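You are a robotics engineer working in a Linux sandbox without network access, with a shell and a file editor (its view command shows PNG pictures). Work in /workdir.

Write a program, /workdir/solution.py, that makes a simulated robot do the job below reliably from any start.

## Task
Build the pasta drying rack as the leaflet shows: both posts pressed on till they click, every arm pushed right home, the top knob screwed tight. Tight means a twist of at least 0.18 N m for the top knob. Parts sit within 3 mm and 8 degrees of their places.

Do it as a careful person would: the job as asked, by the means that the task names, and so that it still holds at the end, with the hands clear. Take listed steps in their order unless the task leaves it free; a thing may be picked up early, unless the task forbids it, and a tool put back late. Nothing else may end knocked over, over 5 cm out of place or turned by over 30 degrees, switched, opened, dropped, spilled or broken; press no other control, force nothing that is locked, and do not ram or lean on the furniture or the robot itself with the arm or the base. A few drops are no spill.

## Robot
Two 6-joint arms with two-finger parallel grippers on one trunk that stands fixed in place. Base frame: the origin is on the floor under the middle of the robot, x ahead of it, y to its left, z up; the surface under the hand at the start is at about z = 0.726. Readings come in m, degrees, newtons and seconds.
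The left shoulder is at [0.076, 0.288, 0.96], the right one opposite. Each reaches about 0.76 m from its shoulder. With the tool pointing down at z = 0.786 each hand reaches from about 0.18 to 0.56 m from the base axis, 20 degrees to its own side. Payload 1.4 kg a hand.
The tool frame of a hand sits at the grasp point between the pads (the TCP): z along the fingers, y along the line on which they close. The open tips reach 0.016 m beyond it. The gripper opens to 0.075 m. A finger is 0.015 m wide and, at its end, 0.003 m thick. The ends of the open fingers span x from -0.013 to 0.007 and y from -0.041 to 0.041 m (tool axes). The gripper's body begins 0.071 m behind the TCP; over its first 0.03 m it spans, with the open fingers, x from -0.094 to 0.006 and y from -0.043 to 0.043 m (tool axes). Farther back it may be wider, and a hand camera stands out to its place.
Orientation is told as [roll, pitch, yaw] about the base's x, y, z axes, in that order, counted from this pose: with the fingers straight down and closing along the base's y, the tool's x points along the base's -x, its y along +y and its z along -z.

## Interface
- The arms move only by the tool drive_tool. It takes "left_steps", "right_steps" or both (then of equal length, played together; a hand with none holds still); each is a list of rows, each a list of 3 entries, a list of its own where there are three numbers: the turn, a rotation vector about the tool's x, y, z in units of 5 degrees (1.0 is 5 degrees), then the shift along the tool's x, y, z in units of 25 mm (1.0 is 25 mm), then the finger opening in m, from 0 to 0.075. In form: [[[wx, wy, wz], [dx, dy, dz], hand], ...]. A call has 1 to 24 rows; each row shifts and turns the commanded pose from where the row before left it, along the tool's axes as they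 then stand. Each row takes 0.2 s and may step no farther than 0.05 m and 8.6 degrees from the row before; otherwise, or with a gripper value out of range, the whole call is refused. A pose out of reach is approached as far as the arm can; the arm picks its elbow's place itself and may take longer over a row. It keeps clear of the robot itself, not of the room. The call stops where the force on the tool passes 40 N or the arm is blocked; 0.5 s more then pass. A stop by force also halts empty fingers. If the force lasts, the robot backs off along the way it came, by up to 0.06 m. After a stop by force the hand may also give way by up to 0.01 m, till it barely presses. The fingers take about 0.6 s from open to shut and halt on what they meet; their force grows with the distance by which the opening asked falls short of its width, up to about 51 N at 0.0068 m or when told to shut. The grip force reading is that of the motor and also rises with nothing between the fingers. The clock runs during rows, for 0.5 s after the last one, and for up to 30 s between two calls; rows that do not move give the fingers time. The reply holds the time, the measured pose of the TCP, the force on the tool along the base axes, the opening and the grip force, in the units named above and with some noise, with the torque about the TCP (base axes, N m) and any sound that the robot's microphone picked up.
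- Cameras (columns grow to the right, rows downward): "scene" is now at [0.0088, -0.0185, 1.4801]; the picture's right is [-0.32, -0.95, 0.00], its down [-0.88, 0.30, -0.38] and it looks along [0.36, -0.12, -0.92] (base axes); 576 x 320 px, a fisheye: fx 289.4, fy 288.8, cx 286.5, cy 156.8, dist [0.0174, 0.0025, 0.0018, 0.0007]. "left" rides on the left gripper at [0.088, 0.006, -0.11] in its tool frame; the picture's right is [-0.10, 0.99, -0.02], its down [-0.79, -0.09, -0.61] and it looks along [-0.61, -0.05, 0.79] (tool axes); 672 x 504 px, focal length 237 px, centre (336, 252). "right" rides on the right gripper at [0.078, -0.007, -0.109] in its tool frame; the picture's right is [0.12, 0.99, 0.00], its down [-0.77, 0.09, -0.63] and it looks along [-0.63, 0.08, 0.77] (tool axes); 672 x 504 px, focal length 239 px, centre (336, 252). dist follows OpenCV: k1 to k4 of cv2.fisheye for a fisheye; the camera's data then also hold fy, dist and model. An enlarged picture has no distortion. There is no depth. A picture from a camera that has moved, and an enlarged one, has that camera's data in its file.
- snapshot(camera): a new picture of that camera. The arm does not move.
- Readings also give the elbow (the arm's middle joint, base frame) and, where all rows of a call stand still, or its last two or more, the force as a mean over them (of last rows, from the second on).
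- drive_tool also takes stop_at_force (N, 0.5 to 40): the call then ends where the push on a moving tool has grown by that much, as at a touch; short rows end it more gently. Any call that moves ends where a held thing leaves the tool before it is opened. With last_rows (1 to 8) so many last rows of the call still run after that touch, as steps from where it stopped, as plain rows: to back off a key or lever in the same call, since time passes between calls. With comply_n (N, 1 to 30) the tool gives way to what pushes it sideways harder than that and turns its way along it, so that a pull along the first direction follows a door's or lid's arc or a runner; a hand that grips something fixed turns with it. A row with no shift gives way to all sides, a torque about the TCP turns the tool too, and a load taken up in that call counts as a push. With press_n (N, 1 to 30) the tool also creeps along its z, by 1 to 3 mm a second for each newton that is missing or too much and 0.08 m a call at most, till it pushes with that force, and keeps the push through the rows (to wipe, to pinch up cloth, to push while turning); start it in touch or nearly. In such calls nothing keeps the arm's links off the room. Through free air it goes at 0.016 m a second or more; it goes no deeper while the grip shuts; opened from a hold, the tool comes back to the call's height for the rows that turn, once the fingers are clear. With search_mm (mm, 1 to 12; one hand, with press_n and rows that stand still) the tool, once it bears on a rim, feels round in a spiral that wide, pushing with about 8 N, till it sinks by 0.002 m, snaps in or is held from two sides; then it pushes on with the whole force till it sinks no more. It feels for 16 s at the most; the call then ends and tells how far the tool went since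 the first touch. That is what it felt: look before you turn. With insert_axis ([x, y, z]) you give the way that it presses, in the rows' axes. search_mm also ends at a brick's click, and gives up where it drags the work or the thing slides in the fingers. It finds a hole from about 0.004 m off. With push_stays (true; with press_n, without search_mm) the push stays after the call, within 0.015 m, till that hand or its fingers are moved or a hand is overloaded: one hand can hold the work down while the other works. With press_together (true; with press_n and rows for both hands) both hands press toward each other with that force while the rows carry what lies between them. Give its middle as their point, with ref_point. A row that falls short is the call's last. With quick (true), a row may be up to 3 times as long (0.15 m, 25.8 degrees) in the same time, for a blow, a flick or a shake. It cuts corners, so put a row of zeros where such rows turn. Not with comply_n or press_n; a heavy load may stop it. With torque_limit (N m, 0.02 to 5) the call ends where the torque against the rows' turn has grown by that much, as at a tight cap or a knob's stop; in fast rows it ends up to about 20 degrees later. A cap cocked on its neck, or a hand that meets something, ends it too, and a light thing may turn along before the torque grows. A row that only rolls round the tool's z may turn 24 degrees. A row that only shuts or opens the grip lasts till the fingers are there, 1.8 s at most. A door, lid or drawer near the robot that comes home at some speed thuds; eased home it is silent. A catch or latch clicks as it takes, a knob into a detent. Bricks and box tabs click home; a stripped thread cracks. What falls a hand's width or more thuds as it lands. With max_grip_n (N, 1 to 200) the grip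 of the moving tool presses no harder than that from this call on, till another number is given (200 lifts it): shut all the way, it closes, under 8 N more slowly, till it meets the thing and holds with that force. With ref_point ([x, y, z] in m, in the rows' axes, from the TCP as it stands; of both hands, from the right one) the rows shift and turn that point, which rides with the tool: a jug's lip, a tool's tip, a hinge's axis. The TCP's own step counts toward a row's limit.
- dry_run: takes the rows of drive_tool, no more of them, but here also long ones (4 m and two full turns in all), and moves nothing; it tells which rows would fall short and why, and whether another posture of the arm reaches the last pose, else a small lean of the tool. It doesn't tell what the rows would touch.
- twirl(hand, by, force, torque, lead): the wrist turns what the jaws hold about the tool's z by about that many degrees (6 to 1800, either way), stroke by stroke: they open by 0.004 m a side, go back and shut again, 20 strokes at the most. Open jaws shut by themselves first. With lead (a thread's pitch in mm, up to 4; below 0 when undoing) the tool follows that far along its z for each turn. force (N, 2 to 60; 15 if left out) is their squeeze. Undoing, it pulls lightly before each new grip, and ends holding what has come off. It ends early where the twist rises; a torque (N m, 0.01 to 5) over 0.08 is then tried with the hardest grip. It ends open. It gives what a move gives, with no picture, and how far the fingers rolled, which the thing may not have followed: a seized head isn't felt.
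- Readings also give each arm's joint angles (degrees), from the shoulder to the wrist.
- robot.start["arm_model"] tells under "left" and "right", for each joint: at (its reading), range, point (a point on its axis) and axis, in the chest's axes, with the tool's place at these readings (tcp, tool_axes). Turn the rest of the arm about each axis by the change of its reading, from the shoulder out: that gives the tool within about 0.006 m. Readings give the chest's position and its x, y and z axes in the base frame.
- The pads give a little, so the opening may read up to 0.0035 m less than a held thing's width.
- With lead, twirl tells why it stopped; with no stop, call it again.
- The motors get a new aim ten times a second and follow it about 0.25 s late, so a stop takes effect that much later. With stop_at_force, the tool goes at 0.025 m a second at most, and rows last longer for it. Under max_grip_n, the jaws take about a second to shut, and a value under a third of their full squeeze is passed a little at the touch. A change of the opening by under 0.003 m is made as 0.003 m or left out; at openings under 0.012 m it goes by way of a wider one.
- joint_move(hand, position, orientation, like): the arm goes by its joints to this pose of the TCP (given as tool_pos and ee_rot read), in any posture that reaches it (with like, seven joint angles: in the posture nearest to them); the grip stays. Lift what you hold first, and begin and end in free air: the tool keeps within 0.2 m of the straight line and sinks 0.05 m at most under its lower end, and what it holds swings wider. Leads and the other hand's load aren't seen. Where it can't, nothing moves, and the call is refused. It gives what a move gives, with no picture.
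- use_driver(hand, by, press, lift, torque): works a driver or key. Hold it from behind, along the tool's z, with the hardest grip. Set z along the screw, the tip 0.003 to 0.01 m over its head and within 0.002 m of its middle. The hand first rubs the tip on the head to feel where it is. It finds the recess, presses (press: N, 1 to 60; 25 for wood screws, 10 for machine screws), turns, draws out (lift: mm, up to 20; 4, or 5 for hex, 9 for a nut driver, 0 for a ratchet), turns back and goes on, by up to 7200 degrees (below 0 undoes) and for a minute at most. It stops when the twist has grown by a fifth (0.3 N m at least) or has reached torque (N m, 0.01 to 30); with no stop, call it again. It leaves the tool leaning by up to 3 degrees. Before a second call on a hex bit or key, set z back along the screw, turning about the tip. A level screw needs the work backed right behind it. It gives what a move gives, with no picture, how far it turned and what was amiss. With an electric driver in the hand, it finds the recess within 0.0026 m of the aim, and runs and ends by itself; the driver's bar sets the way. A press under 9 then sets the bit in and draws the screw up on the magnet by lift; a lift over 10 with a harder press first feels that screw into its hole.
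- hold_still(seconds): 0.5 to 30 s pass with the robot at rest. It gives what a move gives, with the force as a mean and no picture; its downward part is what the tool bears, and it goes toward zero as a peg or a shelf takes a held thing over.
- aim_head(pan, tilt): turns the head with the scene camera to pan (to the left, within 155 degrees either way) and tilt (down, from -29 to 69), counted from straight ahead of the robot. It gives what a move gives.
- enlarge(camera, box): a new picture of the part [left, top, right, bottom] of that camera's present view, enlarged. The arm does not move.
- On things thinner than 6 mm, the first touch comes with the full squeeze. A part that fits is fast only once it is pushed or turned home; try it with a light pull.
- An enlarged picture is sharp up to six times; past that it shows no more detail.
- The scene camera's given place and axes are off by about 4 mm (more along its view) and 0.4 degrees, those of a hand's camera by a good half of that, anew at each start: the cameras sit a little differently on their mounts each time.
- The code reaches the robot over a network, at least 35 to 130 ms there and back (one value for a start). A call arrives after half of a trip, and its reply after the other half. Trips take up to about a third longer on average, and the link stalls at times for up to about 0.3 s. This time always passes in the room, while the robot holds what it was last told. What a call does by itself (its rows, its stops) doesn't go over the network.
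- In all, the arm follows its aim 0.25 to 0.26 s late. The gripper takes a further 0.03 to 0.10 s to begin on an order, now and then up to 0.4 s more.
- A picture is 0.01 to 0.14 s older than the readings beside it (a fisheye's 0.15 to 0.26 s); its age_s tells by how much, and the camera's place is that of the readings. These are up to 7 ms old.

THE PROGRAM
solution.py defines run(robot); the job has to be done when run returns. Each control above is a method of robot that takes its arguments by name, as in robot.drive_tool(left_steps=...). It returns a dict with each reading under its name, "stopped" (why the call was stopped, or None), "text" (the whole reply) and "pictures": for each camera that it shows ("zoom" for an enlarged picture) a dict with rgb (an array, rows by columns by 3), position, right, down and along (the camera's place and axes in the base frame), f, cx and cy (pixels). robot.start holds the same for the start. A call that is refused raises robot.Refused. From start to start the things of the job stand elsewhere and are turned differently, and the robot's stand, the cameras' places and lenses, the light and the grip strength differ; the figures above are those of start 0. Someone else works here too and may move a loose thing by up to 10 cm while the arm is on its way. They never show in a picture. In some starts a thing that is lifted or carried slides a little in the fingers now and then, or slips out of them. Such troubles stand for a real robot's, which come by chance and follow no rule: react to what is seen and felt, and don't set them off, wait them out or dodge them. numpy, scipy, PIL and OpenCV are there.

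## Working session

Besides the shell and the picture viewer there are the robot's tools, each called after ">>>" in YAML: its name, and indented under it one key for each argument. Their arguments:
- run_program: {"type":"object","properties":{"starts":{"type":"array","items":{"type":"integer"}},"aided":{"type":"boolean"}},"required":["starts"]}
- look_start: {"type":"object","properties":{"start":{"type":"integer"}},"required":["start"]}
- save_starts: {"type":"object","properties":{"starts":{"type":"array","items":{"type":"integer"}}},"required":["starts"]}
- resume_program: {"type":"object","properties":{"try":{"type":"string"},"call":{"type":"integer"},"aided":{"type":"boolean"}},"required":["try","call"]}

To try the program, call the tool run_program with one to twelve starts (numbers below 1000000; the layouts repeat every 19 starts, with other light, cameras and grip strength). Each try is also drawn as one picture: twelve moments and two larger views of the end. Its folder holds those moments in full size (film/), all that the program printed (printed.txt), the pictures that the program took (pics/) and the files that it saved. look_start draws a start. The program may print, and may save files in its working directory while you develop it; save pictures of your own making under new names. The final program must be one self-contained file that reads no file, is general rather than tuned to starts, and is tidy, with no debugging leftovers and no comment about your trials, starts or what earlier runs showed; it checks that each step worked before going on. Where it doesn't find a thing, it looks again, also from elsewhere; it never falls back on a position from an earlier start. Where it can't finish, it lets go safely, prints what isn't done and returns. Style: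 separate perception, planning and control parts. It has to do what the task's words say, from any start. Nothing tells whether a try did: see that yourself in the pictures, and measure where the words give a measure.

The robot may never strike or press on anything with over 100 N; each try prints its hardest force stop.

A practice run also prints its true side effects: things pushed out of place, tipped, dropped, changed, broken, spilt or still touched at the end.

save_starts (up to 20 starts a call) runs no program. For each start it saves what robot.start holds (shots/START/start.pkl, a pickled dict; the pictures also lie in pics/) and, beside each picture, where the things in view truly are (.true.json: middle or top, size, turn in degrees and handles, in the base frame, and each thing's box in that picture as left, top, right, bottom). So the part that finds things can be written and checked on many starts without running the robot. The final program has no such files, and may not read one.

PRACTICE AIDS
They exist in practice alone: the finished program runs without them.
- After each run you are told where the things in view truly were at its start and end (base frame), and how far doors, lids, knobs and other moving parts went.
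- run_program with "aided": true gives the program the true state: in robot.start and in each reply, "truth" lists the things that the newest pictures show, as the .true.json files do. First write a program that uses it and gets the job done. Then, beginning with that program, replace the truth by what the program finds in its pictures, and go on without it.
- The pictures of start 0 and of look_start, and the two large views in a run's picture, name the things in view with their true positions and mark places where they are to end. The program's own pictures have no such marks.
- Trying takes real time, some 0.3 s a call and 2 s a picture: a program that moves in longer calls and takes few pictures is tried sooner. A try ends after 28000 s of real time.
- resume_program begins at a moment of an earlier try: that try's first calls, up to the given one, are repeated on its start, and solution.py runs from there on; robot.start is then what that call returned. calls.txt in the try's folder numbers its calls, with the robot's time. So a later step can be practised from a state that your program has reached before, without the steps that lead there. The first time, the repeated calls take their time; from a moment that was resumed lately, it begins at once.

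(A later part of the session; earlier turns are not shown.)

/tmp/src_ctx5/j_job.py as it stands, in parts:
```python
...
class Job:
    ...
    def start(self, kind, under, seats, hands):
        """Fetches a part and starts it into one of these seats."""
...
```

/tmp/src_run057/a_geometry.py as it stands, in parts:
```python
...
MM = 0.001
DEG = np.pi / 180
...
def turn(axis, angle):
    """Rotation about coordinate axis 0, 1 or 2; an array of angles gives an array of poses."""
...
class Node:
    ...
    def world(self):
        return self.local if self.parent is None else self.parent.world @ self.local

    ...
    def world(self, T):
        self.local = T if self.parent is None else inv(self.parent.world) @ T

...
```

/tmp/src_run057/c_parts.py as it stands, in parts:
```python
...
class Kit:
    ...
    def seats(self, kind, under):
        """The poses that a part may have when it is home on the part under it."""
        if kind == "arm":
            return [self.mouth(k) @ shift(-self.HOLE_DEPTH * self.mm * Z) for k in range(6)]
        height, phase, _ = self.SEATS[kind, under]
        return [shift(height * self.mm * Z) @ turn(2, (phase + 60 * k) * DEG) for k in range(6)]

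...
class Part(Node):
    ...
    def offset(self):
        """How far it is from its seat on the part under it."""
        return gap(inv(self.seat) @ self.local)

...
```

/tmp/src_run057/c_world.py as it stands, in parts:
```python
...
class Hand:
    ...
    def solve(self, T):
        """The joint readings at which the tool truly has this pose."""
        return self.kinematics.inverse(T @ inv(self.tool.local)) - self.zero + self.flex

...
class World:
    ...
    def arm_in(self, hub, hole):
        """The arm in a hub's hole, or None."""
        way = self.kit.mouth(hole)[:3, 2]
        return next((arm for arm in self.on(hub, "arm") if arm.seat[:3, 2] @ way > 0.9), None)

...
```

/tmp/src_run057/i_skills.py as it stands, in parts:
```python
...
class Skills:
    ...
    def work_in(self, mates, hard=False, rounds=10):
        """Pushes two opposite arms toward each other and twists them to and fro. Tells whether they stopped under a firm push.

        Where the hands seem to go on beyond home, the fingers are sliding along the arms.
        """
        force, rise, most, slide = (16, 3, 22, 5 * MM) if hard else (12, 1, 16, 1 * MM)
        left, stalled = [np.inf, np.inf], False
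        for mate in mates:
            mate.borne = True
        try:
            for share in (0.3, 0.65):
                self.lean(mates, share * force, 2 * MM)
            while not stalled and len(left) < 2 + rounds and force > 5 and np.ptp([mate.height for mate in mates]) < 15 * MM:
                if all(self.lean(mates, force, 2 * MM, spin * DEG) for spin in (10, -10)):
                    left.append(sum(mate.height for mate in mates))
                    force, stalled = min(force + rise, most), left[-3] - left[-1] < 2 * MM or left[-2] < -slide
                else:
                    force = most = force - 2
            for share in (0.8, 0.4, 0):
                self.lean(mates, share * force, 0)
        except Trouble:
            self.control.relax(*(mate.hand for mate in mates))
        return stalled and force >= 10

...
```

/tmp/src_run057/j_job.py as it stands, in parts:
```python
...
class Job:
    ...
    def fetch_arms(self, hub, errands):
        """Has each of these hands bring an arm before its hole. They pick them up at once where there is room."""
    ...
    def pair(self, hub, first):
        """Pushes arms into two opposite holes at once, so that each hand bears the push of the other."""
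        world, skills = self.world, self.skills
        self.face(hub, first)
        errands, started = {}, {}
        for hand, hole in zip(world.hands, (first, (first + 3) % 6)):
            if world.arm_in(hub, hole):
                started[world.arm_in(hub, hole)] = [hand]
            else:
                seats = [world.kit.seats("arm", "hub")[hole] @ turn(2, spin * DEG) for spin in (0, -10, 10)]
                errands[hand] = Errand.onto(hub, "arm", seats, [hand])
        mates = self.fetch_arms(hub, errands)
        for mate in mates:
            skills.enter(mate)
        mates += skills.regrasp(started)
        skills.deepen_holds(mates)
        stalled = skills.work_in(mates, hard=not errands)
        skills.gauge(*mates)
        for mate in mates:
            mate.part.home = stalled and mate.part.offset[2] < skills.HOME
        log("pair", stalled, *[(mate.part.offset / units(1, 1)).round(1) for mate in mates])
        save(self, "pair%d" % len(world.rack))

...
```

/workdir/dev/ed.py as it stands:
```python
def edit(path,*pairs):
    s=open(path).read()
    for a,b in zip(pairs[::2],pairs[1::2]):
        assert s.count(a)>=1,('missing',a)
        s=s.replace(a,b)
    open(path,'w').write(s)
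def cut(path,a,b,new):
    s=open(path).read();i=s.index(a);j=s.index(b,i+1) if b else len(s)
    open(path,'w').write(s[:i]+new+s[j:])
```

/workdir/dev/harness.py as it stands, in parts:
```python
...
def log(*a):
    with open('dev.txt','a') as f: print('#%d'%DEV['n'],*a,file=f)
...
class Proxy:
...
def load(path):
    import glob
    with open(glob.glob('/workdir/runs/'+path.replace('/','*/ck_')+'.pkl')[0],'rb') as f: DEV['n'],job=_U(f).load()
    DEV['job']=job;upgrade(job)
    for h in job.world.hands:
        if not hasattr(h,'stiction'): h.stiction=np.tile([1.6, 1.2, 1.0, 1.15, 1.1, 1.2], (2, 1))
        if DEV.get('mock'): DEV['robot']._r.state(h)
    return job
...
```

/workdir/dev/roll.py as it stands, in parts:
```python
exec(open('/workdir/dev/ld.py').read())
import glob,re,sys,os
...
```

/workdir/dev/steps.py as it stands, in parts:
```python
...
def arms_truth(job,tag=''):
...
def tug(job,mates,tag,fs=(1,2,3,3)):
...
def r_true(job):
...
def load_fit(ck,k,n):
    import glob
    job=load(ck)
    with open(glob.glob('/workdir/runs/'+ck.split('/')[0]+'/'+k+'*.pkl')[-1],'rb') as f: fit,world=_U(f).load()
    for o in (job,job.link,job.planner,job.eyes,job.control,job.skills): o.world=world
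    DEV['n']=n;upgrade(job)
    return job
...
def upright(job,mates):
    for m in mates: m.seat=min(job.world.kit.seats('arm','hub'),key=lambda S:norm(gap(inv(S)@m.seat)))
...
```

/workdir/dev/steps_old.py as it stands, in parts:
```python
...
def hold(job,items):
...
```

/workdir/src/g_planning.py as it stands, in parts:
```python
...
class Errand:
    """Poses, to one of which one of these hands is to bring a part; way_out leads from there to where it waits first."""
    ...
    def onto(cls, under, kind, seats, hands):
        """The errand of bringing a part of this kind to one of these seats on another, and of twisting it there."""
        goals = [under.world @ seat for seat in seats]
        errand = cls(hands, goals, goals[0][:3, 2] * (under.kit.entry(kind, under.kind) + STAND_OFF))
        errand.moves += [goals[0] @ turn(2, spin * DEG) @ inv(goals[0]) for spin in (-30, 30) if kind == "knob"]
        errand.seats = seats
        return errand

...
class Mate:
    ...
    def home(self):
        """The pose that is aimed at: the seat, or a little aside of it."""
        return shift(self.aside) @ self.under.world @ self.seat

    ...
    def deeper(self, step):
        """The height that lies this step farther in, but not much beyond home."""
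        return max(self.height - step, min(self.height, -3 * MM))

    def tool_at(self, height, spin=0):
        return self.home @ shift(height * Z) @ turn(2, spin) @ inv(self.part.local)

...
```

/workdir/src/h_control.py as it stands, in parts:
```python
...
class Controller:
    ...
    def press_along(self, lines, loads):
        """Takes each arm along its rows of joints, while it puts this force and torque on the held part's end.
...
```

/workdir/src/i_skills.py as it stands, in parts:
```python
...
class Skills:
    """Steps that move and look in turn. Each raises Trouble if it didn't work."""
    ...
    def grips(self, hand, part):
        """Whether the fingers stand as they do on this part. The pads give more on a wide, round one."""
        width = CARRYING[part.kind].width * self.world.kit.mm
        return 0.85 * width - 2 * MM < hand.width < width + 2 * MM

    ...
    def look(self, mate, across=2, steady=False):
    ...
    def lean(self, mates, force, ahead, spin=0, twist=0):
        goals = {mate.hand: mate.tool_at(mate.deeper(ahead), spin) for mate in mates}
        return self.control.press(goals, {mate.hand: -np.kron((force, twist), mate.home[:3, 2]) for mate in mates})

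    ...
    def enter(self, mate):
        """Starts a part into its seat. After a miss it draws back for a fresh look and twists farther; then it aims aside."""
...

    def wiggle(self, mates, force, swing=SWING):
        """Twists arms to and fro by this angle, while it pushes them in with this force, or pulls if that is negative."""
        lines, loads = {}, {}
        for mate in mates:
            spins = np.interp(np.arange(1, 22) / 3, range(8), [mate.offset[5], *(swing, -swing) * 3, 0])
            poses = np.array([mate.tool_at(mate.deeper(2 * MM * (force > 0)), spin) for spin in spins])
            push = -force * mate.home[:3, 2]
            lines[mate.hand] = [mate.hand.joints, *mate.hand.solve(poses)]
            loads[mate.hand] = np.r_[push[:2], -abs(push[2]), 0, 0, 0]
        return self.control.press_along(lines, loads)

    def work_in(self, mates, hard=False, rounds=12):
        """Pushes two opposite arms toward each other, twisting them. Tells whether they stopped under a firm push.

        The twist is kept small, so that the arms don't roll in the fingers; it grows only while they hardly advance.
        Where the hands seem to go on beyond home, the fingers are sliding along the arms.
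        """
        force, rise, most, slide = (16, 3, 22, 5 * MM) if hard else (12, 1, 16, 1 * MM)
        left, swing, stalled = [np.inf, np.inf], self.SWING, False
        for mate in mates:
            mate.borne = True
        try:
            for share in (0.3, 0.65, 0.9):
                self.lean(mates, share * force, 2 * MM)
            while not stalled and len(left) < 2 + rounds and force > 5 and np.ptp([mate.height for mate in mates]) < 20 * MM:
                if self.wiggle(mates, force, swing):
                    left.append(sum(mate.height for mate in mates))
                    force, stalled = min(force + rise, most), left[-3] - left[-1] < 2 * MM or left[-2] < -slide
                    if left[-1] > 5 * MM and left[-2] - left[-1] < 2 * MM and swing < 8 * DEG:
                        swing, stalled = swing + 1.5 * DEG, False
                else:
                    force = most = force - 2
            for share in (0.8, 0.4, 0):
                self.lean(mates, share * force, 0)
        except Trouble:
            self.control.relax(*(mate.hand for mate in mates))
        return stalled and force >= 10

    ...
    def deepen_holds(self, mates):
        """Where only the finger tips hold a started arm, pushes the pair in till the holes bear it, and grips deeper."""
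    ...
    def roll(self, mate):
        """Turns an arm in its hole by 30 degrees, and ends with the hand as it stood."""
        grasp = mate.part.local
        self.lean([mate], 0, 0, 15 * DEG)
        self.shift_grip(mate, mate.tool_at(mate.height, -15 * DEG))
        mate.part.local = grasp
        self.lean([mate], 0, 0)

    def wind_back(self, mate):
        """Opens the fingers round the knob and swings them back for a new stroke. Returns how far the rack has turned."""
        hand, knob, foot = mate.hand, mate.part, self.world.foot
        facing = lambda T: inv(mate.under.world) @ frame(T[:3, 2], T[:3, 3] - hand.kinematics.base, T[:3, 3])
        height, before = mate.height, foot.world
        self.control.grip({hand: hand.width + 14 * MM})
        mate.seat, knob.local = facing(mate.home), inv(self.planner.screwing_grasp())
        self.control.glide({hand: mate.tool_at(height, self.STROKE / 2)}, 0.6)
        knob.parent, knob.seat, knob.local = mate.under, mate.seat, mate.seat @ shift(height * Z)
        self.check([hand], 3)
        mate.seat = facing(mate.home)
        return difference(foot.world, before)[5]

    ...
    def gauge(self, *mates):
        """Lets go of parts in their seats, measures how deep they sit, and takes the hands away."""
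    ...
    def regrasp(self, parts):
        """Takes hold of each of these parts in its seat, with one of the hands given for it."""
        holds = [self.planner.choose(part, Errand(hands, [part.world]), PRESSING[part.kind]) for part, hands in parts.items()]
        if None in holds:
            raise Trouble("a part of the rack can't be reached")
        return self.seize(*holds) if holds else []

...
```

```bash
cd /workdir
cat > /tmp/e2.py <<'EOF'
import sys;sys.path.insert(0,'/workdir/dev')
from ed import *
cut('src/i_skills.py','    def wiggle(self','    def work_in(',
'''    def wiggle(self, mates, force, swing=SWING):
        """Twists two opposite arms to and fro while it pushes them in with this force, or pulls where that is negative.

        Both aim at the same height, which keeps the rack in its place, and neither bears upward, which would lift the hub.
        """
        lines, loads = {}, {}
        height = np.mean([mate.deeper(2 * MM * (force > 0)) for mate in mates])
        for mate in mates:
            spins = np.interp(np.arange(1, 22) / 3, range(8), [mate.offset[5], *(swing, -swing) * 3, 0])
            push = -force * mate.home[:3, 2]
            lines[mate.hand] = [mate.hand.joints, *mate.hand.solve(np.array([mate.tool_at(height, spin) for spin in spins]))]
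            loads[mate.hand] = np.r_[push[:2], -abs(push[2]), 0, 0, 0]
        return self.control.press_along(lines, loads)

''')
edit('src/i_skills.py','for mate in mates]) < 20 * MM:','for mate in mates]) < 15 * MM:',
'''    def wind_back(''','''    def tug(self, mates):
        """Pulls lightly on two opposite arms, twisting them so that they can't just jam. Returns one that gives way, or None."""
        before = sum(mate.height for mate in mates)
        self.wiggle(mates, -1)
        if sum(mate.height for mate in mates) - before < 3.5 * MM:
            return None
        self.lean(mates, 0, 0)
        for mate in mates:
            self.look(mate, 4)
        return max(mates, key=lambda mate: mate.height)

    def drive_home(self, mates, hard):
        """Pushes two opposite arms home, tries them with a light pull, and pushes once more. Tells whether both hold.

        An arm that sits slack is turned in its hole until it grips.
        """
        for _ in range(6) if self.work_in(mates, hard) else ():
            slack = self.tug(mates)
            self.work_in(mates, rounds=1)
            if slack is None:
                return True
            log("SLACK", slack.hand.name)
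            self.roll(slack)
        return False

    def wind_back(''')
cut('src/j_job.py','        errands, started = {}, {}','        log("pair"',
'''        errands, started, seats = {}, {}, {}
        for hand, hole in zip(world.hands, (first, (first + 3) % 6)):
            seats[hand] = world.kit.seats("arm", "hub")[hole]
            if world.arm_in(hub, hole):
                started[world.arm_in(hub, hole)] = [hand]
            else:
                errands[hand] = Errand.onto(hub, "arm", [seats[hand] @ turn(2, spin * DEG) for spin in (0, -10, 10)], [hand])
        mates = self.fetch_arms(hub, errands)
        for mate in mates:
            skills.enter(mate)
        mates += skills.regrasp(started)
        for mate in mates:
            mate.seat = seats[mate.hand]
        skills.deepen_holds(mates)
        fast = skills.drive_home(mates, hard=not errands)
        skills.gauge(*mates)
        for mate in mates:
            mate.part.home = fast and mate.part.offset[2] < skills.HOME
''')
edit('src/j_job.py','log("pair", stalled,','log("pair", fast,')
EOF
python /tmp/e2.py; grep -n "def respun" -A8 src/a_geometry.py; grep -n "def seats" -A16 src/c_parts.py; grep -n "def _find_seated" -A10 src/f_eyes.py; grep -n "def arm_in" -A6 src/c_world.py; grep -n "def _play" -A30 src/f_eyes.py;  grep -n "def twins" -A10 src/c_*.py
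```

```text
110:def respun(A, B):
111-    """The turn about its own z axis that brings pose A nearest to pose B."""
112-    M = inv(A) @ B
113-    return turn(2, np.arctan2(M[1, 0] - M[0, 1], M[0, 0] + M[1, 1]))
114-
115-
116-def angle_between(a, b):
117-    return np.arccos(np.clip(unit(a) @ unit(b), -1, 1))
118-
92:    def seats(self, kind, under):
93-        """The poses that a part may have when it is home on the part under it."""
94-        if kind == "arm":
95-            return [self.mouth(k) @ shift(-self.HOLE_DEPTH * self.mm * Z) for k in range(6)]
96-        height, phase, _ = self.SEATS[kind, under]
97-        return [shift(height * self.mm * Z) @ turn(2, (phase + 60 * k) * DEG) for k in range(6)]
98-
99-    def entry(self, kind, under):
100-        """How far a part goes along its axis from its first touch until it is home."""
101-        return self.mm * (self.HOLE_DEPTH if kind == "arm" else self.SEATS[kind, under][2])
102-
103-    def mouth(self, k):
104-        """The mouth of a hub's k-th hole, with z pointing out along the hole."""
105-        at = np.array([self.HUB_FLAT, 0, self.HOLE_HEIGHT]) * self.mm
106-        return turn(2, k * np.pi / 3) @ shift(at) @ turn(1, np.pi / 2 - self.HOLE_SLOPE)
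107-
108-
101:    def _find_seated(self, pictures):
102-        """Looks whether missing parts sit in the rack's free seats."""
103-        world = self.world
104-        for kind, under, seat in world.free_seats():
105-            part = Part(kind, world.kit, seat)
106-            part.parent, part.seat = under, seat
107-            if kind in self.missing() and self._slide(pictures, part) > Survey.SURE:
108-                log("found seated", kind, part.offset / MM)
109-                world.parts.append(part)
110-
111-    def find_rack(self, pictures):
171:    def arm_in(self, hub, hole):
172-        """The arm in a hub's hole, or None."""
173-        way = self.kit.mouth(hole)[:3, 2]
174-        return next((arm for arm in self.on(hub, "arm") if arm.seat[:3, 2] @ way > 0.9), None)
175-
176-    def free_seats(self):
177-        """For each seat of the rack that is ready for its part: the kind of that part, the part under it and the seat."""
192:    def _play(self, part, across):
193-        """How far a part may have moved against what carries it; the rack may have slid by across mm."""
194-        if part.parent is None:
195-            tall = len(self.world.carried(part)) > 1
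196-            return part.level_spread(across, 0.2, 0.2, 0.5 * across) if tall else loose_spread(part) / 4
197-        if not isinstance(part.parent, Part):
198-            return spread((0.7, 0.3, 0.7), (0.7, 1.2, 0.7), inv(part.local))
199-        if part.kind == "arm":
200-            return spread((0.2, 0.2, 0.5 if part.home else 1.5), (0.8, 0.8, 0))
201-        return spread((0.15, 0.15, 0.15 if part.home else 1), (0.2, 0.2, 1))
202-
203-    def _hands_play(self):
204-        return {hand.tool: self.PLAY for hand in self.world.hands}
205-
206-    def _fit(self, pictures, parts, across, steady=(), first=True):
207-        """Fits these parts of the rack and in the hands; steady names the nodes that have hardly moved since the last look.
208-
209-        If its hubs and arms don't agree, the rack may have turned.
210-        """
211-        free = {**self._hands_play(), **{part: self._play(part, across) for part in parts}}
212-        free.update({node: free[node] / 7 for node in steady})
213-        fit = Fit(pictures, parts, free, self.world.bodies()).run()
214-        show(fit)
215-        share, count = fit.support([part for part in self.world.rack if part.kind in ("hub", "arm") and part.home])
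216-        if first and share < 0.72 and count > 30:
217-            fit.undo()
218-            self._find_turn(pictures)
219-            return self._fit(pictures, parts, across, steady, False)
220-        return fit
221-
222-    def _rephase(self, pictures, part):
src/c_parts.py:137:    def twins(self):
src/c_parts.py-138-        """The poses that it can't be told from: an arm may go in with either end."""
src/c_parts.py-139-        if self.kind != "arm" or self.parent is not None:
src/c_parts.py-140-            return [self.world]
src/c_parts.py-141-        ends = place(self.world, np.outer((0, Kit.HEIGHT["arm"] * self.kit.mm), Z))
src/c_parts.py-142-        return [frame(b - a, -Z, a) for a, b in (ends, ends[::-1])]
src/c_parts.py-143-
src/c_parts.py-144-    @contextlib.contextmanager
src/c_parts.py-145-    def imagined(self, T):
src/c_parts.py-146-        """Lets it have another pose for a while."""
src/c_parts.py-147-        before, self.world = self.local, T
```

```bash
cd /workdir && cat src/e_survey.py | sed -n 60,238p; sed -n 222,246p src/f_eyes.py
```

```text
    def board(self):
        """The pose of the middle of the board's far edge and the scale that its width tells, or None."""
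        for level in (0.42, 0.6, 0.28):
            mask = cv2.morphologyEx(np.uint8((self.purple > level) & (self.grid[..., 0] > 0.2)), cv2.MORPH_OPEN, np.ones((3, 3)))
            count, labels, stats, _ = cv2.connectedComponentsWithStats(mask)
            if count > 1 and stats[1:, 4].max() * self.STEP ** 2 > 0.05:
                points = self.grid[labels == 1 + stats[1:, 4].argmax()]
                centre, size, angle = cv2.minAreaRect(np.float32(points[:, :2]))
                angle, scale = wrap(angle * DEG + (size[0] > size[1]) * np.pi / 2, np.pi), max(size) / (2 * Kit.BOARD[1] * MM)
                if 0.87 < scale < 1.17:
                    return shift(*centre, points[0, 2]) @ turn(2, angle) @ shift(min(size) / 2 * X), scale
        return None

    def lifted(self, point, z):
        """The point at height z that looks as if it lay at this point of the plane."""
        return self.eye + (point - self.eye) * (z - self.eye[2]) / (point[2] - self.eye[2])

    def at(self, image, points):
        """The values of a map where these points appear."""
        flat = self.eye + (points - self.eye) * (self.grid[0, 0, 2] - self.eye[2]) / (points - self.eye)[:, 2:]
        cells = np.clip(np.round((flat - self.grid[0, 0])[:, :2] / self.STEP), 0, np.array(image.shape) - 1)
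        return image[tuple(cells.astype(int).T)]


def best_fit(pictures, part, guesses, unsure, blockers, capture=True, favour=0, also=()):
    """Fits a part from each guessed pose and leaves it where most edges agree, the first by favour. Returns their share.

    also names other nodes that may give during each fit, with their covariances.
    """
    results = []
    for guess in guesses:
        part.world = guess
        near = [p for p in pictures if p.shows(p.project(part.corners)).any()]
        fit = Fit(near, [part], {**dict(also), part: unsure(part)}, blockers).run(capture)
        bare = sum(Trace(p, part, [part]).seen for p in near)
        results.append((fit.certainty(part, 0.35) * min(1, 2 * sum(t.seen for t in fit.traces) / (bare + 1)), part.local))
        fit.undo()
    share, part.local = max(results, key=lambda result: result[0] + favour * (result is results[0]))
    return share


def spun(T, count=4):
    """A six-sided part's pose turned about its own axis to all that look different."""
    return [T @ turn(2, k * np.pi / 3 / count) for k in range(count)]


def loose_spread(part):
    """How far a loose part may lie from a first guess: it may rest on the board's edge or on a rail."""
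    tilt = {"foot": 0.3, "arm": 0.5, "long post": 1.0}.get(part.kind, 5.0)
    along = (0, 0, 8 * (part.shape.pale and abs(part.world[2, 2]) < 0.5))
    return part.level_spread(3, 0.25 * tilt, tilt, 8) + spread(along, (0, 0, 10))


class Survey:
    """Finds loose things in pictures: colour suggests places, and a part's edges have to confirm them."""

    ENOUGH, SURE = 0.6, 0.76

    def __init__(self, world, pictures):
        self.world, self.pictures, self.kit = world, pictures, world.kit
        self.view = PlanView(pictures, world.top + 12 * MM)
        self.pale = cv2.morphologyEx(self.view.warm, cv2.MORPH_TOPHAT, np.ones((31, 31))).clip(0, 0.7)

    def _standing(self, seed, height, yaws, flipped=None):
        """Poses of an upright part that shows the seed at this height of its own; on the board's edge it may slant."""
        world, height, around = self.world, height * self.kit.mm, wreath(30 * MM, 0, 0, 24)[:, :3]
        at = self.view.lifted(seed, world.top + height)
        tops = [shift(self.view.lifted(seed, world.ground(at) + height))]
        if np.ptp(world.ground(at + around)):
            uphill = unit(world.ground(at + around) @ around)
            tops.append(pose(rot_exp(14 * DEG * np.cross(uphill, Z)), self.view.lifted(seed, at[2] - 3 * MM)))
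        over = np.eye(4) if flipped is None else shift(flipped * self.kit.mm * Z) @ turn(0, np.pi)
        return [top @ shift(-height * Z) @ turn(2, yaw * DEG) @ over for top in tops for yaw in yaws]

    def _lying(self, seed, height, middles, headings):
        """Poses of a lying part that shows the seed so far along its axis; across the board's edge it slants."""
        poses = []
        for middle, way in itertools.product(middles, headings):
            back, front = (self.world.ground(seed + k * (20 + middle) * MM * turn(2, way)[:3, 0]) for k in (-1, 1))
            rests = {(self.world.ground(seed), 0), ((back + front) / 2, np.arctan2(front - back, 2 * middle * MM))}
            for ground, slant in rests:
                at = self.view.lifted(seed, ground + height * self.kit.mm)
                poses.append(shift(at) @ turn(2, way) @ turn(1, np.pi / 2 - slant) @ shift(-middle * self.kit.mm * Z))
        return poses

    def _rods(self, seed, way, notched):
        """Poses of an arm that shows as a bar at the seed: in the rails' notches, or else on whatever lies under it."""
        world, mm = self.world, self.kit.mm
        a, b = ends = [seed + k * 70 * mm * turn(2, way)[:3, 0] for k in (-1, 1)]
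        for _ in range(2):
            a, b = map(self.view.lifted, ends, [world.top + 14 * mm] * 2 if notched else world.bed(a, b, 5.5 * mm))
        return [frame(b - a, -Z, (a + b) / 2) @ shift(-middle * mm * Z) for middle in (70, 52, 88)]

    def _seeds(self, kind):
        """Places that look like this kind of part, each with poses to try there; usual poses come first."""
        view, mm, all_round = self.view, self.kit.mm, np.arange(0, 360, 24) * DEG
        if kind == "arm":
            bars = view.bars(self.pale, 140 * mm, 10 * mm, 0.12)
            return [(at, self._rods(at, way, self.world.notched(at, way))) for at, way in bars]
        if kind == "long post":
            return [(at, self._lying(at, 13, (80, 62, 98), [way, way + np.pi]))
                    for at, way in view.bars(self.pale, 128 * mm, 26 * mm, 0.15, np.arange(0, 180, 6) * DEG)]
        if kind in ("foot", "hub"):
            around = wreath((55 if kind == "foot" else 15) * mm, 0, 0, 12)[:, :3]
            holes = [at for at in view.holes(11 * mm) if np.mean(view.at(view.purple, at + around) < 0.5) > 0.8]
            usual = [(at, self._standing(at, Kit.HEIGHT[kind], (0, 20, 40))) for at in holes]
            rare = [(at, self._standing(at, 24.3, (0, 20, 40), 24.3)
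                     + self._lying(view.lifted(at, at[2] + 26 * mm), 26.25, [14], all_round)) for at in holes]
            return usual + rare * (kind == "hub")
        blobs = view.spots(self.pale, 15 * mm, 0.1)
        if kind == "short post":
            return [(at, self._standing(at, 22, (0, 30)) + self._lying(at, 13, (20, 36), all_round)) for at in blobs]
        return ([(at, self._standing(at, 15, [0])) for at in blobs]
                + [(at, self._standing(at, 15, [0], 27.7) + self._lying(at, 15, [15], all_round[::2])) for at in blobs])

    def _taken(self, points, others):
        """The share of these points at which a known part accounts for what is seen."""
        far = np.array([self.view.lifted(point, self.world.top - 20 * MM) for point in points])
        covers = [p.shape.hides(place(inv(p.world), self.view.eye), place(inv(p.world), far), 2 * MM) for p in others]
        return np.mean(np.any(covers, 0))

    def _filled(self, part):
        """How well the inside of a part's outline has the colour of its wood. An arm has to stand out from both its sides."""
        view = self.view
        if part.kind == "arm":
            flank = 10 * MM * unit(np.cross(part.world[:3, 2], part.middle - view.eye))
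            middle, left, right = (view.at(self.pale, part.balls[:, :3] + k * flank) for k in (0, -1, 1))
            return min(1.0, np.mean(middle - np.maximum(left, right) > 0.1) / 0.45)
        inside = np.r_[part.balls[:, :3], (0.3 * part.middle + 0.7 * part.corners)[::4]]
        wood = view.at(self.pale, inside) > 0.15 if part.shape.pale else view.at(view.purple, inside) < 0.5
        return min(1.0, wood.mean() / (0.7 if part.shape.pale else 0.92))

    def find(self, kind, count, unsure=loose_spread):
        """Up to so many parts of a kind that the world doesn't know of yet, the surest first."""
        found, blockers = {}, self.world.bodies()
        for at, guesses in self._seeds(kind):
            sure = [part for part in found if found[part] > self.SURE]
            if len(sure) >= count:
                break
            part = Part(kind, self.kit, guesses[0])
            claim = part.balls[::4, :3] if kind == "arm" else [at]
            if not self.world.plausible(at) or self._taken(claim, self.world.parts + sure) > 0.4:
                continue
            share = best_fit(self.pictures, part, guesses, unsure, blockers)
            for _ in range(2 * (share > self.ENOUGH / 2)):
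                share = best_fit(self.pictures, part, spun(part.world, 1 if kind in ("arm", "knob") else 4), unsure, blockers)
            doubts = sum(other.kind == kind and norm(other.middle - part.middle) < 15 * MM for other in self.world.mirages)
            share *= self._filled(part) * 0.85 ** doubts
            rivals = [other for other in found if self._taken(claim, [other]) > 0.4]
            if share > max([self.ENOUGH] + [found[other] for other in rivals]):
                found = {**{other: found[other] for other in found if other not in rivals}, part: share}
                part.share = share  # dev
        return sorted(found, key=found.get, reverse=True)[:count]

    def gauge(self):
        """The kit's scale at which the foot stands on the board, or None if the foot isn't seen."""
        eye = self.view.eye
        sight = lambda part: spread((0, 0, 25), 0, inv(part.world) @ frame(eye - part.middle, X, part.middle))
        for foot in self.find("foot", 1, lambda part: loose_spread(part) + sight(part)):
            return self.kit.mm / MM * (eye[2] - self.world.top) / (eye[2] - foot.world[2, 3])

    def leaflet(self):
        """The pose of the middle of the leaflet's lower edge, or None."""
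        view, board = self.view, self.world.board.world
        behind = place(inv(board), view.grid)[..., 0] - Kit.BOARD[0] * self.kit.mm
        edges = cv2.Canny(np.uint8(np.clip(128 + 100 * view.light, 0, 255)), 20, 40) * (behind > 0.012) * (behind < 0.35)
        edges = cv2.dilate(edges, np.ones((3, 1)))
        lines = cv2.HoughLinesP(edges, 1, DEG / 4, 80, minLineLength=80, maxLineGap=3)
        poses, steps, window = [], np.arange(-0.4, 0.4, view.STEP), np.ones(int(Leaflet.WIDTH / view.STEP))
        for u0, v0, u1, v1 in [] if lines is None else lines[:, 0]:
            a, b = view.grid[v0, u0], view.grid[v1, u1]
            line, way = (a + b) / 2 + np.outer(steps, unit(b - a)), wrap(heading(b - a) - np.pi / 2, np.pi)
            cover = np.convolve(view.at(edges, line) > 0, window / len(window), "same")
            if cover.max() > 0.8 and abs(way - heading(board[:3, 0])) < 45 * DEG:
                poses.append(shift(view.lifted(line[cover > cover.max() - 0.01].mean(0), self.world.table)) @ turn(2, way))
        return min(poses, key=lambda T: (T[:3, 3] - board[:3, 3]) @ board[:3, 0], default=None)


    def _rephase(self, pictures, part):
        """Finds anew how a part with six-sided ends is turned about its own axis."""
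        if part.kind in ("foot", "long post", "short post"):
            guesses = [part.world @ turn(2, angle * DEG) for angle in (0, -10, 10, -20, 20, 30)]
            best_fit(pictures, part, guesses, lambda _: spread(0.3, (0.2, 0.2, 6)), self.world.bodies(), False)

    def locate(self, hand, part, unsure=1):
        """Looks at a loose part from the hand above it, and if need be from the head too. Forgets it if it isn't about there."""
        world, pictures = self.world, []
        for eye, play in ((hand, self._play(part, 2) * unsure ** 2), (None, part.level_spread(5, 4, 5, 8))):
            pictures.append(self.shoot(eye, part.corners, 25 * MM))
            fit = Fit(pictures, world.parts + [world.board], {hand.tool: self.PLAY, part: play}, world.bodies()).run()
            show(fit)
            log("locate", part.kind, sup(fit, [part], None), "%.2f" % fit.certainty(part), mm(hand.tool.local))
            if fit.certainty(part) >= self.ENOUGH:
                self._rephase(pictures, part)
                return True
            fit.undo()
        world.doubt(part)
        return False

    def _needed(self, part, start):
        """The share of a held part's edges that has to agree: less if it still sits in the fingers as at the start."""
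        return 0.45 if norm(difference(part.local, start) / units(2.5, 5)) < 1 else self.ENOUGH
```

```bash
cd /workdir && cat > dev/x17.py <<'EOF'
def run(robot):
    Proxy(robot)
    job=load_fit('054_start258/pair5','k0327',327) if robot.start.get('time_s',0)<650 else load('065_start258/entered')
    w=job.world;s=job.skills
    mates=[h.mate for h in w.hands]
    upright(job,mates)
    log('FAST',s.drive_home(mates,False));r_true(job)
    s.roll(mates[0]);s.roll(mates[1]);r_true(job)
    log('FAST',s.drive_home(mates,False));r_true(job)
    s.gauge(*mates);arms_truth(job)
EOF
dev/mk dev/x17.py
```

```text
(no output)
```

>>> resume_program:
  try: "065_start258"
  call: 433
  aided: true

```text
start 258: the program ran to its end; ended at 934 s after 100 calls; force stops 0; side effects: none; picture: runs/076_start258/film.png
truly, at the start (base frame, m): rack foot middle [0.336, -0.074, 0.757], turned 144.0 degrees; six-sided hub middle [0.578, -0.024, 0.75], turned 126.0 degrees; drying arm middle [0.396, 0.072, 0.755], turned 171.0 degrees; drying arm middle [0.402, 0.112, 0.755], turned 171.0 degrees; drying arm middle [0.409, 0.152, 0.755], turned 171.0 degrees; drying arm middle [0.415, 0.192, 0.755], turned 171.0 degrees; drying arm middle [0.421, 0.233, 0.755], turned 171.0 degrees; drying arm middle [0.427, 0.273, 0.755], turned 171.0 degrees; six-sided hub middle [0.495, -0.377, 0.753], turned 27.0 degrees; drying arm middle [0.35, -0.235, 0.755], turned -9.0 degrees; drying arm middle [0.344, -0.275, 0.755], turned 171.0 degrees; drying arm middle [0.338, -0.315, 0.755], turned 171.0 degrees; drying arm middle [0.332, -0.356, 0.755], turned 171.0 degrees; drying arm middle [0.326, -0.396, 0.755], turned 171.0 degrees; drying arm middle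 [0.32, -0.436, 0.755], turned 171.0 degrees; long post middle [0.493, -0.1, 0.754], turned -9.0 degrees
truly, at the end (base frame, m): rack foot middle [0.352, -0.069, 0.757], turned -99.0 degrees; six-sided hub middle [0.579, -0.024, 0.75], turned 125.0 degrees; drying arm middle [0.273, -0.099, 0.924], turned -159.0 degrees; drying arm middle [0.286, -0.016, 0.924], turned 141.0 degrees; drying arm middle [0.365, 0.014, 0.924], turned 81.0 degrees; drying arm middle [0.415, 0.192, 0.755], turned 171.0 degrees; drying arm middle [0.421, 0.233, 0.755], turned 171.0 degrees; drying arm middle [0.427, 0.273, 0.755], turned 171.0 degrees; six-sided hub middle [0.352, -0.069, 0.918], turned -159.0 degrees; drying arm middle [0.429, -0.036, 0.923], turned -156.0 degrees; drying arm middle [0.419, -0.12, 0.923], turned -37.0 degrees; drying arm middle [0.337, -0.152, 0.924], turned -100.0 degrees; drying arm middle [0.332, -0.356, 0.755], turned 171.0 degrees; drying arm middle [0.326, -0.396, 0.755], turned 171.0 degrees; drying arm middle [0.32, -0.436, 0.755], turned 171.0 degrees; long post middle [0.352, -0.069, 0.851], turned 19.0 degrees
```

```bash
cd /workdir && W=330 dev/lg 076_start258 | grep -v " lean " | sed -E '/ wig /s/^(.{95}).*/\1/'
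```

```text
#437 wig 12 3.5 True sum 9.8 [2.3 -1.9 6.5 -0.4 0.2 -0.1] [0.5 -1.6 3.3 0.3 0.7 -0.4] [-4.69 12
#438 wig 13 3.5 True sum 5.0 [2.3 -2. 4.5 -0.7 -0.1 -0.1] [0.9 -0.5 0.5 0.5 0.3 -0.5] [-4.42 14
#439 wig 14 3.5 True sum 2.7 [2.2 -2.1 3.2 -0.8 -0.3 -0.3] [1. -0.1 -0.4 0.6 0.2 -0.6] [-3.65 1
#440 wig 15 3.5 True sum -0.0 [1.5 -2.9 1.6 -0.6 -0.4 -0. ] [0.5 0.4 -1.7 0.6 0.1 -0.3] [-4.67 
#442 wig 16 3.5 True sum -0.5 [1.8 -3.1 1.3 -1. -0.2 0.2] [0.5 0.6 -1.8 0.6 -0.2 -0.7] [-4.24 1
#444 wig 16 3.5 True sum -1.1 [1.6 -3. 1.2 -0.9 -0.2 -0.3] [0.5 0.7 -2.3 0.9 0.2 -0.5] [-3.92 1
#448 wig -1 3.5 True sum 0.8 [1.2 -2.4 1.8 -0.4 -0.3 -0.4] [-0.3 0.7 -1. 0.2 0.3 -0.3] [-5.92 2
#452 wig 12 3.5 True sum -1.4 [1.5 -1.5 -0.2 -0.6 -0.3 0.2] [0.8 0. -1.2 0.7 -0.2 -1. ] [-4.82 
#455 FAST True
#456 R [83.7 84.9] roll [5, 4] z [0.924, 0.923] [0.35, -0.067, 0.918] 0
#469 R [84.9 84.9] roll [29, 24] z [0.925, 0.924] [0.348, -0.068, 0.918] 1
#473 wig 12 3.5 True sum -1.1 [-0.7 -0.6 0.2 -0.5 0. -0.4] [1. -1.1 -1.3 0.4 -0.5 -0.8] [-4.33 
#474 wig 13 3.5 True sum -1.0 [-0.5 -0.7 0. -0.4 -0.1 -0.4] [1.1 -1.3 -1. 0.6 -0.5 -1.1] [-4.36
#478 wig -1 3.5 True sum 6.8 [-0.1 -1.3 3.9 -0.4 -0.2 -0.6] [0.5 0.2 2.9 0.1 -0.6 -0.5] [-6.16 
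#481 look 0.91(119)/0.95(709) 1.00(25)/1.00(26) [1.2 0.2 4.7 1.1 -1. -0.8] doubt 1.51 [345.4 -61.9 756.7]
#483 look 0.94(129)/0.95(674) 1.00(19)/0.99(31) [1.3 0.2 4.9 1.9 -2.3 -1.1] doubt 0.41 [345.5 -61.6 756.8]
#487 wig 12 3.5 True sum 0.8 [1.1 -0.1 0.8 -0.6 -0.3 0.2] [0.4 0. -0. 0.3 -0.5 -0.4] [-5.23 14.
#490 SLACK right
#496 wig -1 3.5 True sum 8.2 [1.1 -0.6 4.9 -0.3 -0.6 -0.6] [0.9 1.2 3.3 0. -0.5 -0.5] [-6.05 2.
#499 look 0.92(116)/0.95(714) 1.00(25)/1.00(27) [1.1 0.3 5.4 1.1 -0.8 -0.6] doubt 1.50 [346.6 -62.5 756.8]
#501 look 0.94(132)/0.95(690) 0.89(20)/0.99(32) [1.1 -0. 5.7 1.2 -1.4 -0.6] doubt 0.41 [346.7 -62.2 756.8]
#505 wig 12 3.5 True sum 0.9 [1.2 0.5 0.8 -0.4 -0.6 0.5] [0.5 0.5 0.1 0.4 -0.4 -0.4] [-5. 14. -
#508 SLACK right
#515 wig -1 3.5 True sum 2.7 [0.6 -1.4 2.8 -0.2 -0.6 -0.8] [-0.8 1.3 -0.2 0.2 0.1 -0.5] [-6.07 
#519 wig 12 3.5 True sum -1.1 [1.4 -0.3 0.7 -0.7 -0.2 -0. ] [-0.5 0.2 -1.8 0.6 -0.2 -0.6] [-5.0
#522 FAST True
#523 R [84. 84.3] roll [27, 73] z [0.924, 0.925] [0.352, -0.069, 0.918] 0
#528 rack 0.91(942)/0.93(976)/0.94(932) [348.3 -62.2 756.7] lon0.7 arm0.9 arm0.6 arm0.6 arm1.0 arm0.7(0.90,0.93,40) arm0.6(0.98,0.95,37) hub0.1
#533 TRUTH [0.352, -0.069, 0.918] 0 @-159 r84.5 y-0.3 z6 a0 t7 e24 | @141 r84.6 y0.3 z6 a0 t9 e26 | @81 r84.0 y0.1 z6 a0 t27 e28 | @23 r83.7 y3.2 z5 a3 t23 e26 | @-37 r84.2 y2.5 z5 a2 t23 e26 | @-100 r84.3 y-1.8 z6 a-1 t73 e26
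```

```bash
cd /workdir && W=170 dev/lg 076_start258 | sed -n '8,80p'
```

```text
#442 wig 16 3.5 True sum -0.5 [1.8 -3.1 1.3 -1. -0.2 0.2] [0.5 0.6 -1.8 0.6 -0.2 -0.7] [-4.24 18.04 -2.67] [2.68 -14.32 3.55]
#444 wig 16 3.5 True sum -1.1 [1.6 -3. 1.2 -0.9 -0.2 -0.3] [0.5 0.7 -2.3 0.9 0.2 -0.5] [-3.92 17.31 -2.39] [2.71 -14.32 4.15]
#445 lean 12.8 True [1.2 -2.5 1. -0.7 -0.2 -0.2] [0.4 0.2 -2.4 0.6 0.1 -0.5] [-2.01 13.21 -2.14] [-0.8 -12.96 -0.01]
#446 lean 6.4 True [1. -2.3 1.5 -0.5 -0.2 -0.3] [0.5 0.3 -3.2 0.4 0.2 -0.4] [-4.29 9.14 -4.09] [1.17 -6.23 0.82]
#447 lean 0 True [0.8 -2.8 2.6 -0.5 -0.2 -0.3] [0.1 0.9 -3.5 0.2 0.3 -0.2] [-1.49 0.62 -2.19] [0.94 -0.6 -0.94]
#448 wig -1 3.5 True sum 0.8 [1.2 -2.4 1.8 -0.4 -0.3 -0.4] [-0.3 0.7 -1. 0.2 0.3 -0.3] [-5.92 2.03 -2.56] [5.51 2.46 1.64]
#449 lean 3.5999999999999996 True [0.9 -0.8 -0.7 -0. -0.3 -0.5] [0.1 -0.3 -1.6 0.3 -0.2 -0.2] [-3.48 5.76 -2.51] [-4.92 -7.3 -2.04]
#450 lean 7.800000000000001 True [0.9 -0.7 -1.1 -0.1 -0.4 -0.4] [0.2 -0.2 -1.4 0.3 -0.2 -0.1] [-2.41 10.33 -1.67] [-4.39 -9.41 -0.8 ]
#451 lean 10.8 True [1.4 -1. -0.9 -0.2 -0.5 -0.2] [0.6 -0.6 -1.2 0.3 -0.3 -0.2] [-3.79 13.94 -2.09] [-5.64 -12.83 -0.56]
#452 wig 12 3.5 True sum -1.4 [1.5 -1.5 -0.2 -0.6 -0.3 0.2] [0.8 0. -1.2 0.7 -0.2 -1. ] [-4.82 14.35 -2.58] [2.94 -10.8 3.79]
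#453 lean 10.4 True [0.5 -1.4 -0.3 -0.5 -0.2 0.1] [0.9 0.1 -1.2 0.5 0. -0.6] [7.25 5.75 2.53] [3.05 -7.8 3.76]
#454 lean 5.2 True [0.6 -1. -0.4 -0.4 -0.1 -0. ] [0.3 0.4 -1.4 0.2 0.1 -0.4] [6.66 1.58 2.66] [1.93 -3.81 1.87]
#455 lean 0 True [0.7 -1.8 0.6 -0.3 0. -0.1] [0.5 0.8 -1.1 0.2 0.1 -0.2] [0.35 -0.38 -0.47] [4.12 1.59 1.46]
#455 FAST True
#456 R [83.7 84.9] roll [5, 4] z [0.924, 0.923] [0.35, -0.067, 0.918] 0
#457 lean 0 True [1.5 -1.4 2.2 0.4 -0.6 13.7] [-7.92 2.74 -2.41]
#462 lean 0 True [-0.9 -2.3 3.9 0.4 -0.4 -1.2] [-5.93 3.14 -0.37]
#463 lean 0 True [-0.6 -0.3 -0.5 0.3 0.3 14.3] [4.45 1.7 2.18]
#468 lean 0 True [0.4 -1. -1.7 -0. 0.1 -0.8] [4.73 1.4 1.92]
#469 R [84.9 84.9] roll [29, 24] z [0.925, 0.924] [0.348, -0.068, 0.918] 1
#470 lean 3.5999999999999996 True [-1.2 1.2 0.9 0.2 -0.1 -0.1] [0.3 -1.2 -2.6 0.2 0. -0.7] [-1.11 5.31 0.99] [2.48 -2.82 2.16]
#471 lean 7.800000000000001 True [-1.1 0.8 0.6 -0. -0.1 -0. ] [0.8 -1.3 -2.2 0.1 -0.3 -0.5] [-1.94 10.81 0.37] [2.3 -6.73 3.88]
#472 lean 10.8 True [-1.2 0.6 0.5 -0.2 -0.1 -0. ] [1. -1.3 -1.9 0.1 -0.3 -0.5] [-2.03 14.73 -0.42] [-0.6 -9.42 2.3 ]
#473 wig 12 3.5 True sum -1.1 [-0.7 -0.6 0.2 -0.5 0. -0.4] [1. -1.1 -1.3 0.4 -0.5 -0.8] [-4.33 14.6 -1.54] [2.45 -10.72 4.2 ]
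#474 wig 13 3.5 True sum -1.0 [-0.5 -0.7 0. -0.4 -0.1 -0.4] [1.1 -1.3 -1. 0.6 -0.5 -1.1] [-4.36 15.11 -1.59] [2.5 -11.63 3.69]
#475 lean 11.200000000000001 True [-0.6 -0.5 0.1 -0.4 0.1 -0.1] [1.1 -0.7 -0.9 0.2 -0.3 -0.6] [-3.83 12.93 -1.47] [2.06 -8.09 3.64]
#476 lean 5.6000000000000005 True [-0.8 -0.3 0.3 -0.2 0.1 -0.1] [0.6 -0.7 -1.4 -0. 0.1 -0.3] [-4.35 8.6 -1.62] [3.69 -3. 2.81]
#477 lean 0 True [-0.4 -0.6 0.8 -0.1 0.1 -0.2] [0.7 -0.1 -1.4 0. 0. -0.2] [-3.99 2.56 -1.24] [-2.89 -2.1 -1.74]
#478 wig -1 3.5 True sum 6.8 [-0.1 -1.3 3.9 -0.4 -0.2 -0.6] [0.5 0.2 2.9 0.1 -0.6 -0.5] [-6.16 2.65 -1.61] [4.79 1.26 2.77]
#479 lean 0 True [-0.6 -1.3 4.1 -0.4 -0.1 -0.5] [0.7 1. 3.5 0.2 -0.3 -0.3] [-4.02 1.09 -1.5 ] [4.41 2.04 2.25]
#481 look 0.91(119)/0.95(709) 1.00(25)/1.00(26) [1.2 0.2 4.7 1.1 -1. -0.8] doubt 1.51 [345.4 -61.9 756.7]
#483 look 0.94(129)/0.95(674) 1.00(19)/0.99(31) [1.3 0.2 4.9 1.9 -2.3 -1.1] doubt 0.41 [345.5 -61.6 756.8]
#484 lean 3.5999999999999996 True [0.4 1.4 0.9 0.7 -0.2 -0.4] [-0.2 0.3 0.8 0. 0.1 -0.3] [4.45 0.24 2.8 ] [3.65 1.28 2.22]
#485 lean 7.800000000000001 True [1. 1.4 0.1 0.2 -0.3 -0.1] [0.5 -0.3 0.1 -0. -0.1 -0.3] [-0.97 10.17 0.29] [-0.22 -8.45 3.72]
#486 lean 10.8 True [1. 1.3 -0.4 -0.1 -0.3 0. ] [0.3 -0.2 -0. 0.3 -0.3 -0.3] [-1.82 13.54 0.08] [-1.87 -13.18 2.9 ]
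#487 wig 12 3.5 True sum 0.8 [1.1 -0.1 0.8 -0.6 -0.3 0.2] [0.4 0. -0. 0.3 -0.5 -0.4] [-5.23 14.37 -2.41] [3.05 -11.54 3.93]
#488 lean 10.4 True [0.7 0. 0.9 -0.4 -0.3 0.1] [0. 0.2 -0.3 0.1 -0.1 -0.1] [-1.12 9.12 -0.45] [0.73 -7.41 2.65]
#489 lean 5.2 True [0.4 0.2 1. -0.3 -0.3 0.1] [-0.1 0.4 -0.3 0.1 -0.1 -0.1] [0.22 4.54 0.45] [1.83 -2.77 3.5 ]
#490 lean 0 True [0.7 -1.2 2.7 -0.4 -0.2 0.1] [-0.2 0.9 -0.4 0.1 -0. -0.1] [-1.02 0.33 0.28] [2.66 0.79 1.93]
#490 SLACK right
#491 lean 0 True [-1.1 0.7 -0.3 0.4 0.2 14.5] [3.66 1.43 2.84]
#495 lean 0 True [0.6 0.2 -1.4 -0.2 0. -0.4] [5.18 1.22 1.53]
#496 wig -1 3.5 True sum 8.2 [1.1 -0.6 4.9 -0.3 -0.6 -0.6] [0.9 1.2 3.3 0. -0.5 -0.5] [-6.05 2.86 -2.21] [5.22 0.88 2.21]
#497 lean 0 True [0.7 -0.5 5.4 -0.3 -0.4 -0.4] [0.8 1.3 3.4 0. -0.1 -0.3] [-4.87 1.24 -2.24] [4.7 2.24 1.51]
#499 look 0.92(116)/0.95(714) 1.00(25)/1.00(27) [1.1 0.3 5.4 1.1 -0.8 -0.6] doubt 1.50 [346.6 -62.5 756.8]
#501 look 0.94(132)/0.95(690) 0.89(20)/0.99(32) [1.1 -0. 5.7 1.2 -1.4 -0.6] doubt 0.41 [346.7 -62.2 756.8]
#502 lean 3.5999999999999996 True [0.4 1.7 1.6 0.5 0. -0.4] [0.3 0.2 2.7 -0.1 -0. -0.3] [5.55 0.55 2.58] [3.09 0.21 1.71]
#503 lean 7.800000000000001 True [1.2 2.2 1. -0. -0.3 0.2] [0.7 -0.1 1.3 0.2 -0.4 -0.2] [-3.73 11.38 -2.23] [-1.12 -8.47 1.51]
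#504 lean 10.8 True [1. 1.3 0.6 -0.2 -0.2 0.2] [0.7 -0.4 0.7 0.2 -0.3 -0.2] [-5.14 14.62 -1.56] [-2.27 -12.02 0.18]
#505 wig 12 3.5 True sum 0.9 [1.2 0.5 0.8 -0.4 -0.6 0.5] [0.5 0.5 0.1 0.4 -0.4 -0.4] [-5. 14. -2.35] [3.37 -11.26 3.82]
#506 lean 10.4 True [0.5 -0.5 1.2 -0.2 -0.2 0.1] [0.2 0.8 -0.3 0.2 -0.2 -0.3] [6.14 5.24 3.65] [2.78 -7.45 3.4 ]
#507 lean 5.2 True [0.4 0.1 1. 0. -0.1 -0.1] [-0.1 0.9 -0.5 0.2 -0.1 0. ] [5.3 1.51 2.77] [3.84 -2.58 2.59]
#508 lean 0 True [0.8 0.1 1.5 0. -0.1 -0. ] [-0.3 1.1 -0.7 0.1 0. 0. ] [1.52 -0.46 1.66] [2.22 0.86 2.25]
#508 SLACK right
#509 lean 0 True [-0.8 1.7 -0.5 0.6 0.2 14.7] [3.45 0.66 2.7 ]
#514 lean 0 True [-1.2 0.6 -1.4 0.5 0.4 -0.6] [5.21 0.85 2.07]
#515 wig -1 3.5 True sum 2.7 [0.6 -1.4 2.8 -0.2 -0.6 -0.8] [-0.8 1.3 -0.2 0.2 0.1 -0.5] [-6.07 2.66 -1.83] [5.35 1.81 2.19]
#516 lean 3.5999999999999996 True [0.8 0.3 0.7 0.1 -0.5 -0.7] [-0.8 0.3 -1.9 0.2 -0. -0.4] [-3.67 4.72 -1.88] [3.96 -3.06 3.07]
#517 lean 7.800000000000001 True [0.6 0.4 0.3 -0.1 -0.5 -0.6] [-0.5 0.2 -1.5 0.2 -0.2 -0.4] [-3.5 9.3 -1.59] [1.27 -7.84 2.95]
#518 lean 10.8 True [0.9 0.4 0.3 -0.2 -0.6 -0.4] [-0.3 -0.2 -1.9 0.2 -0.2 -0.4] [-4.41 13.44 -1.45] [0.1 -12.19 1.83]
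#519 wig 12 3.5 True sum -1.1 [1.4 -0.3 0.7 -0.7 -0.2 -0. ] [-0.5 0.2 -1.8 0.6 -0.2 -0.6] [-5.01 14.92 -1.41] [3.01 -11.81 4.93]
#520 lean 10.4 True [1. 0.1 0.8 -0.5 -0.1 -0.1] [-0.6 0.4 -1.8 0.4 -0.1 -0.4] [-4.64 11.75 -1.92] [2.01 -8.79 3.71]
#521 lean 5.2 True [1.4 0.3 1.1 -0.2 -0.1 0. ] [-0.9 0.4 -1.7 0.1 0. -0.2] [-5.57 7.29 -2.21] [2.35 -3.74 2.98]
#522 lean 0 True [0.9 0.4 1.1 -0.1 -0. -0.1] [-0.8 1. -2.4 0.1 0.1 -0.1] [-2.43 1.67 -1.08] [3.74 0.87 2.88]
#522 FAST True
#523 R [84. 84.3] roll [27, 73] z [0.924, 0.925] [0.352, -0.069, 0.918] 0
#528 rack 0.91(942)/0.93(976)/0.94(932) [348.3 -62.2 756.7] lon0.7 arm0.9 arm0.6 arm0.6 arm1.0 arm0.7(0.90,0.93,40) arm0.6(0.98,0.95,37) hub0.1
#533 TRUTH [0.352, -0.069, 0.918] 0 @-159 r84.5 y-0.3 z6 a0 t7 e24 | @141 r84.6 y0.3 z6 a0 t9 e26 | @81 r84.0 y0.1 z6 a0 t27 e28 | @23 r83.7 y3.2 z5 a3 t23 e26 | @-37 r84
```

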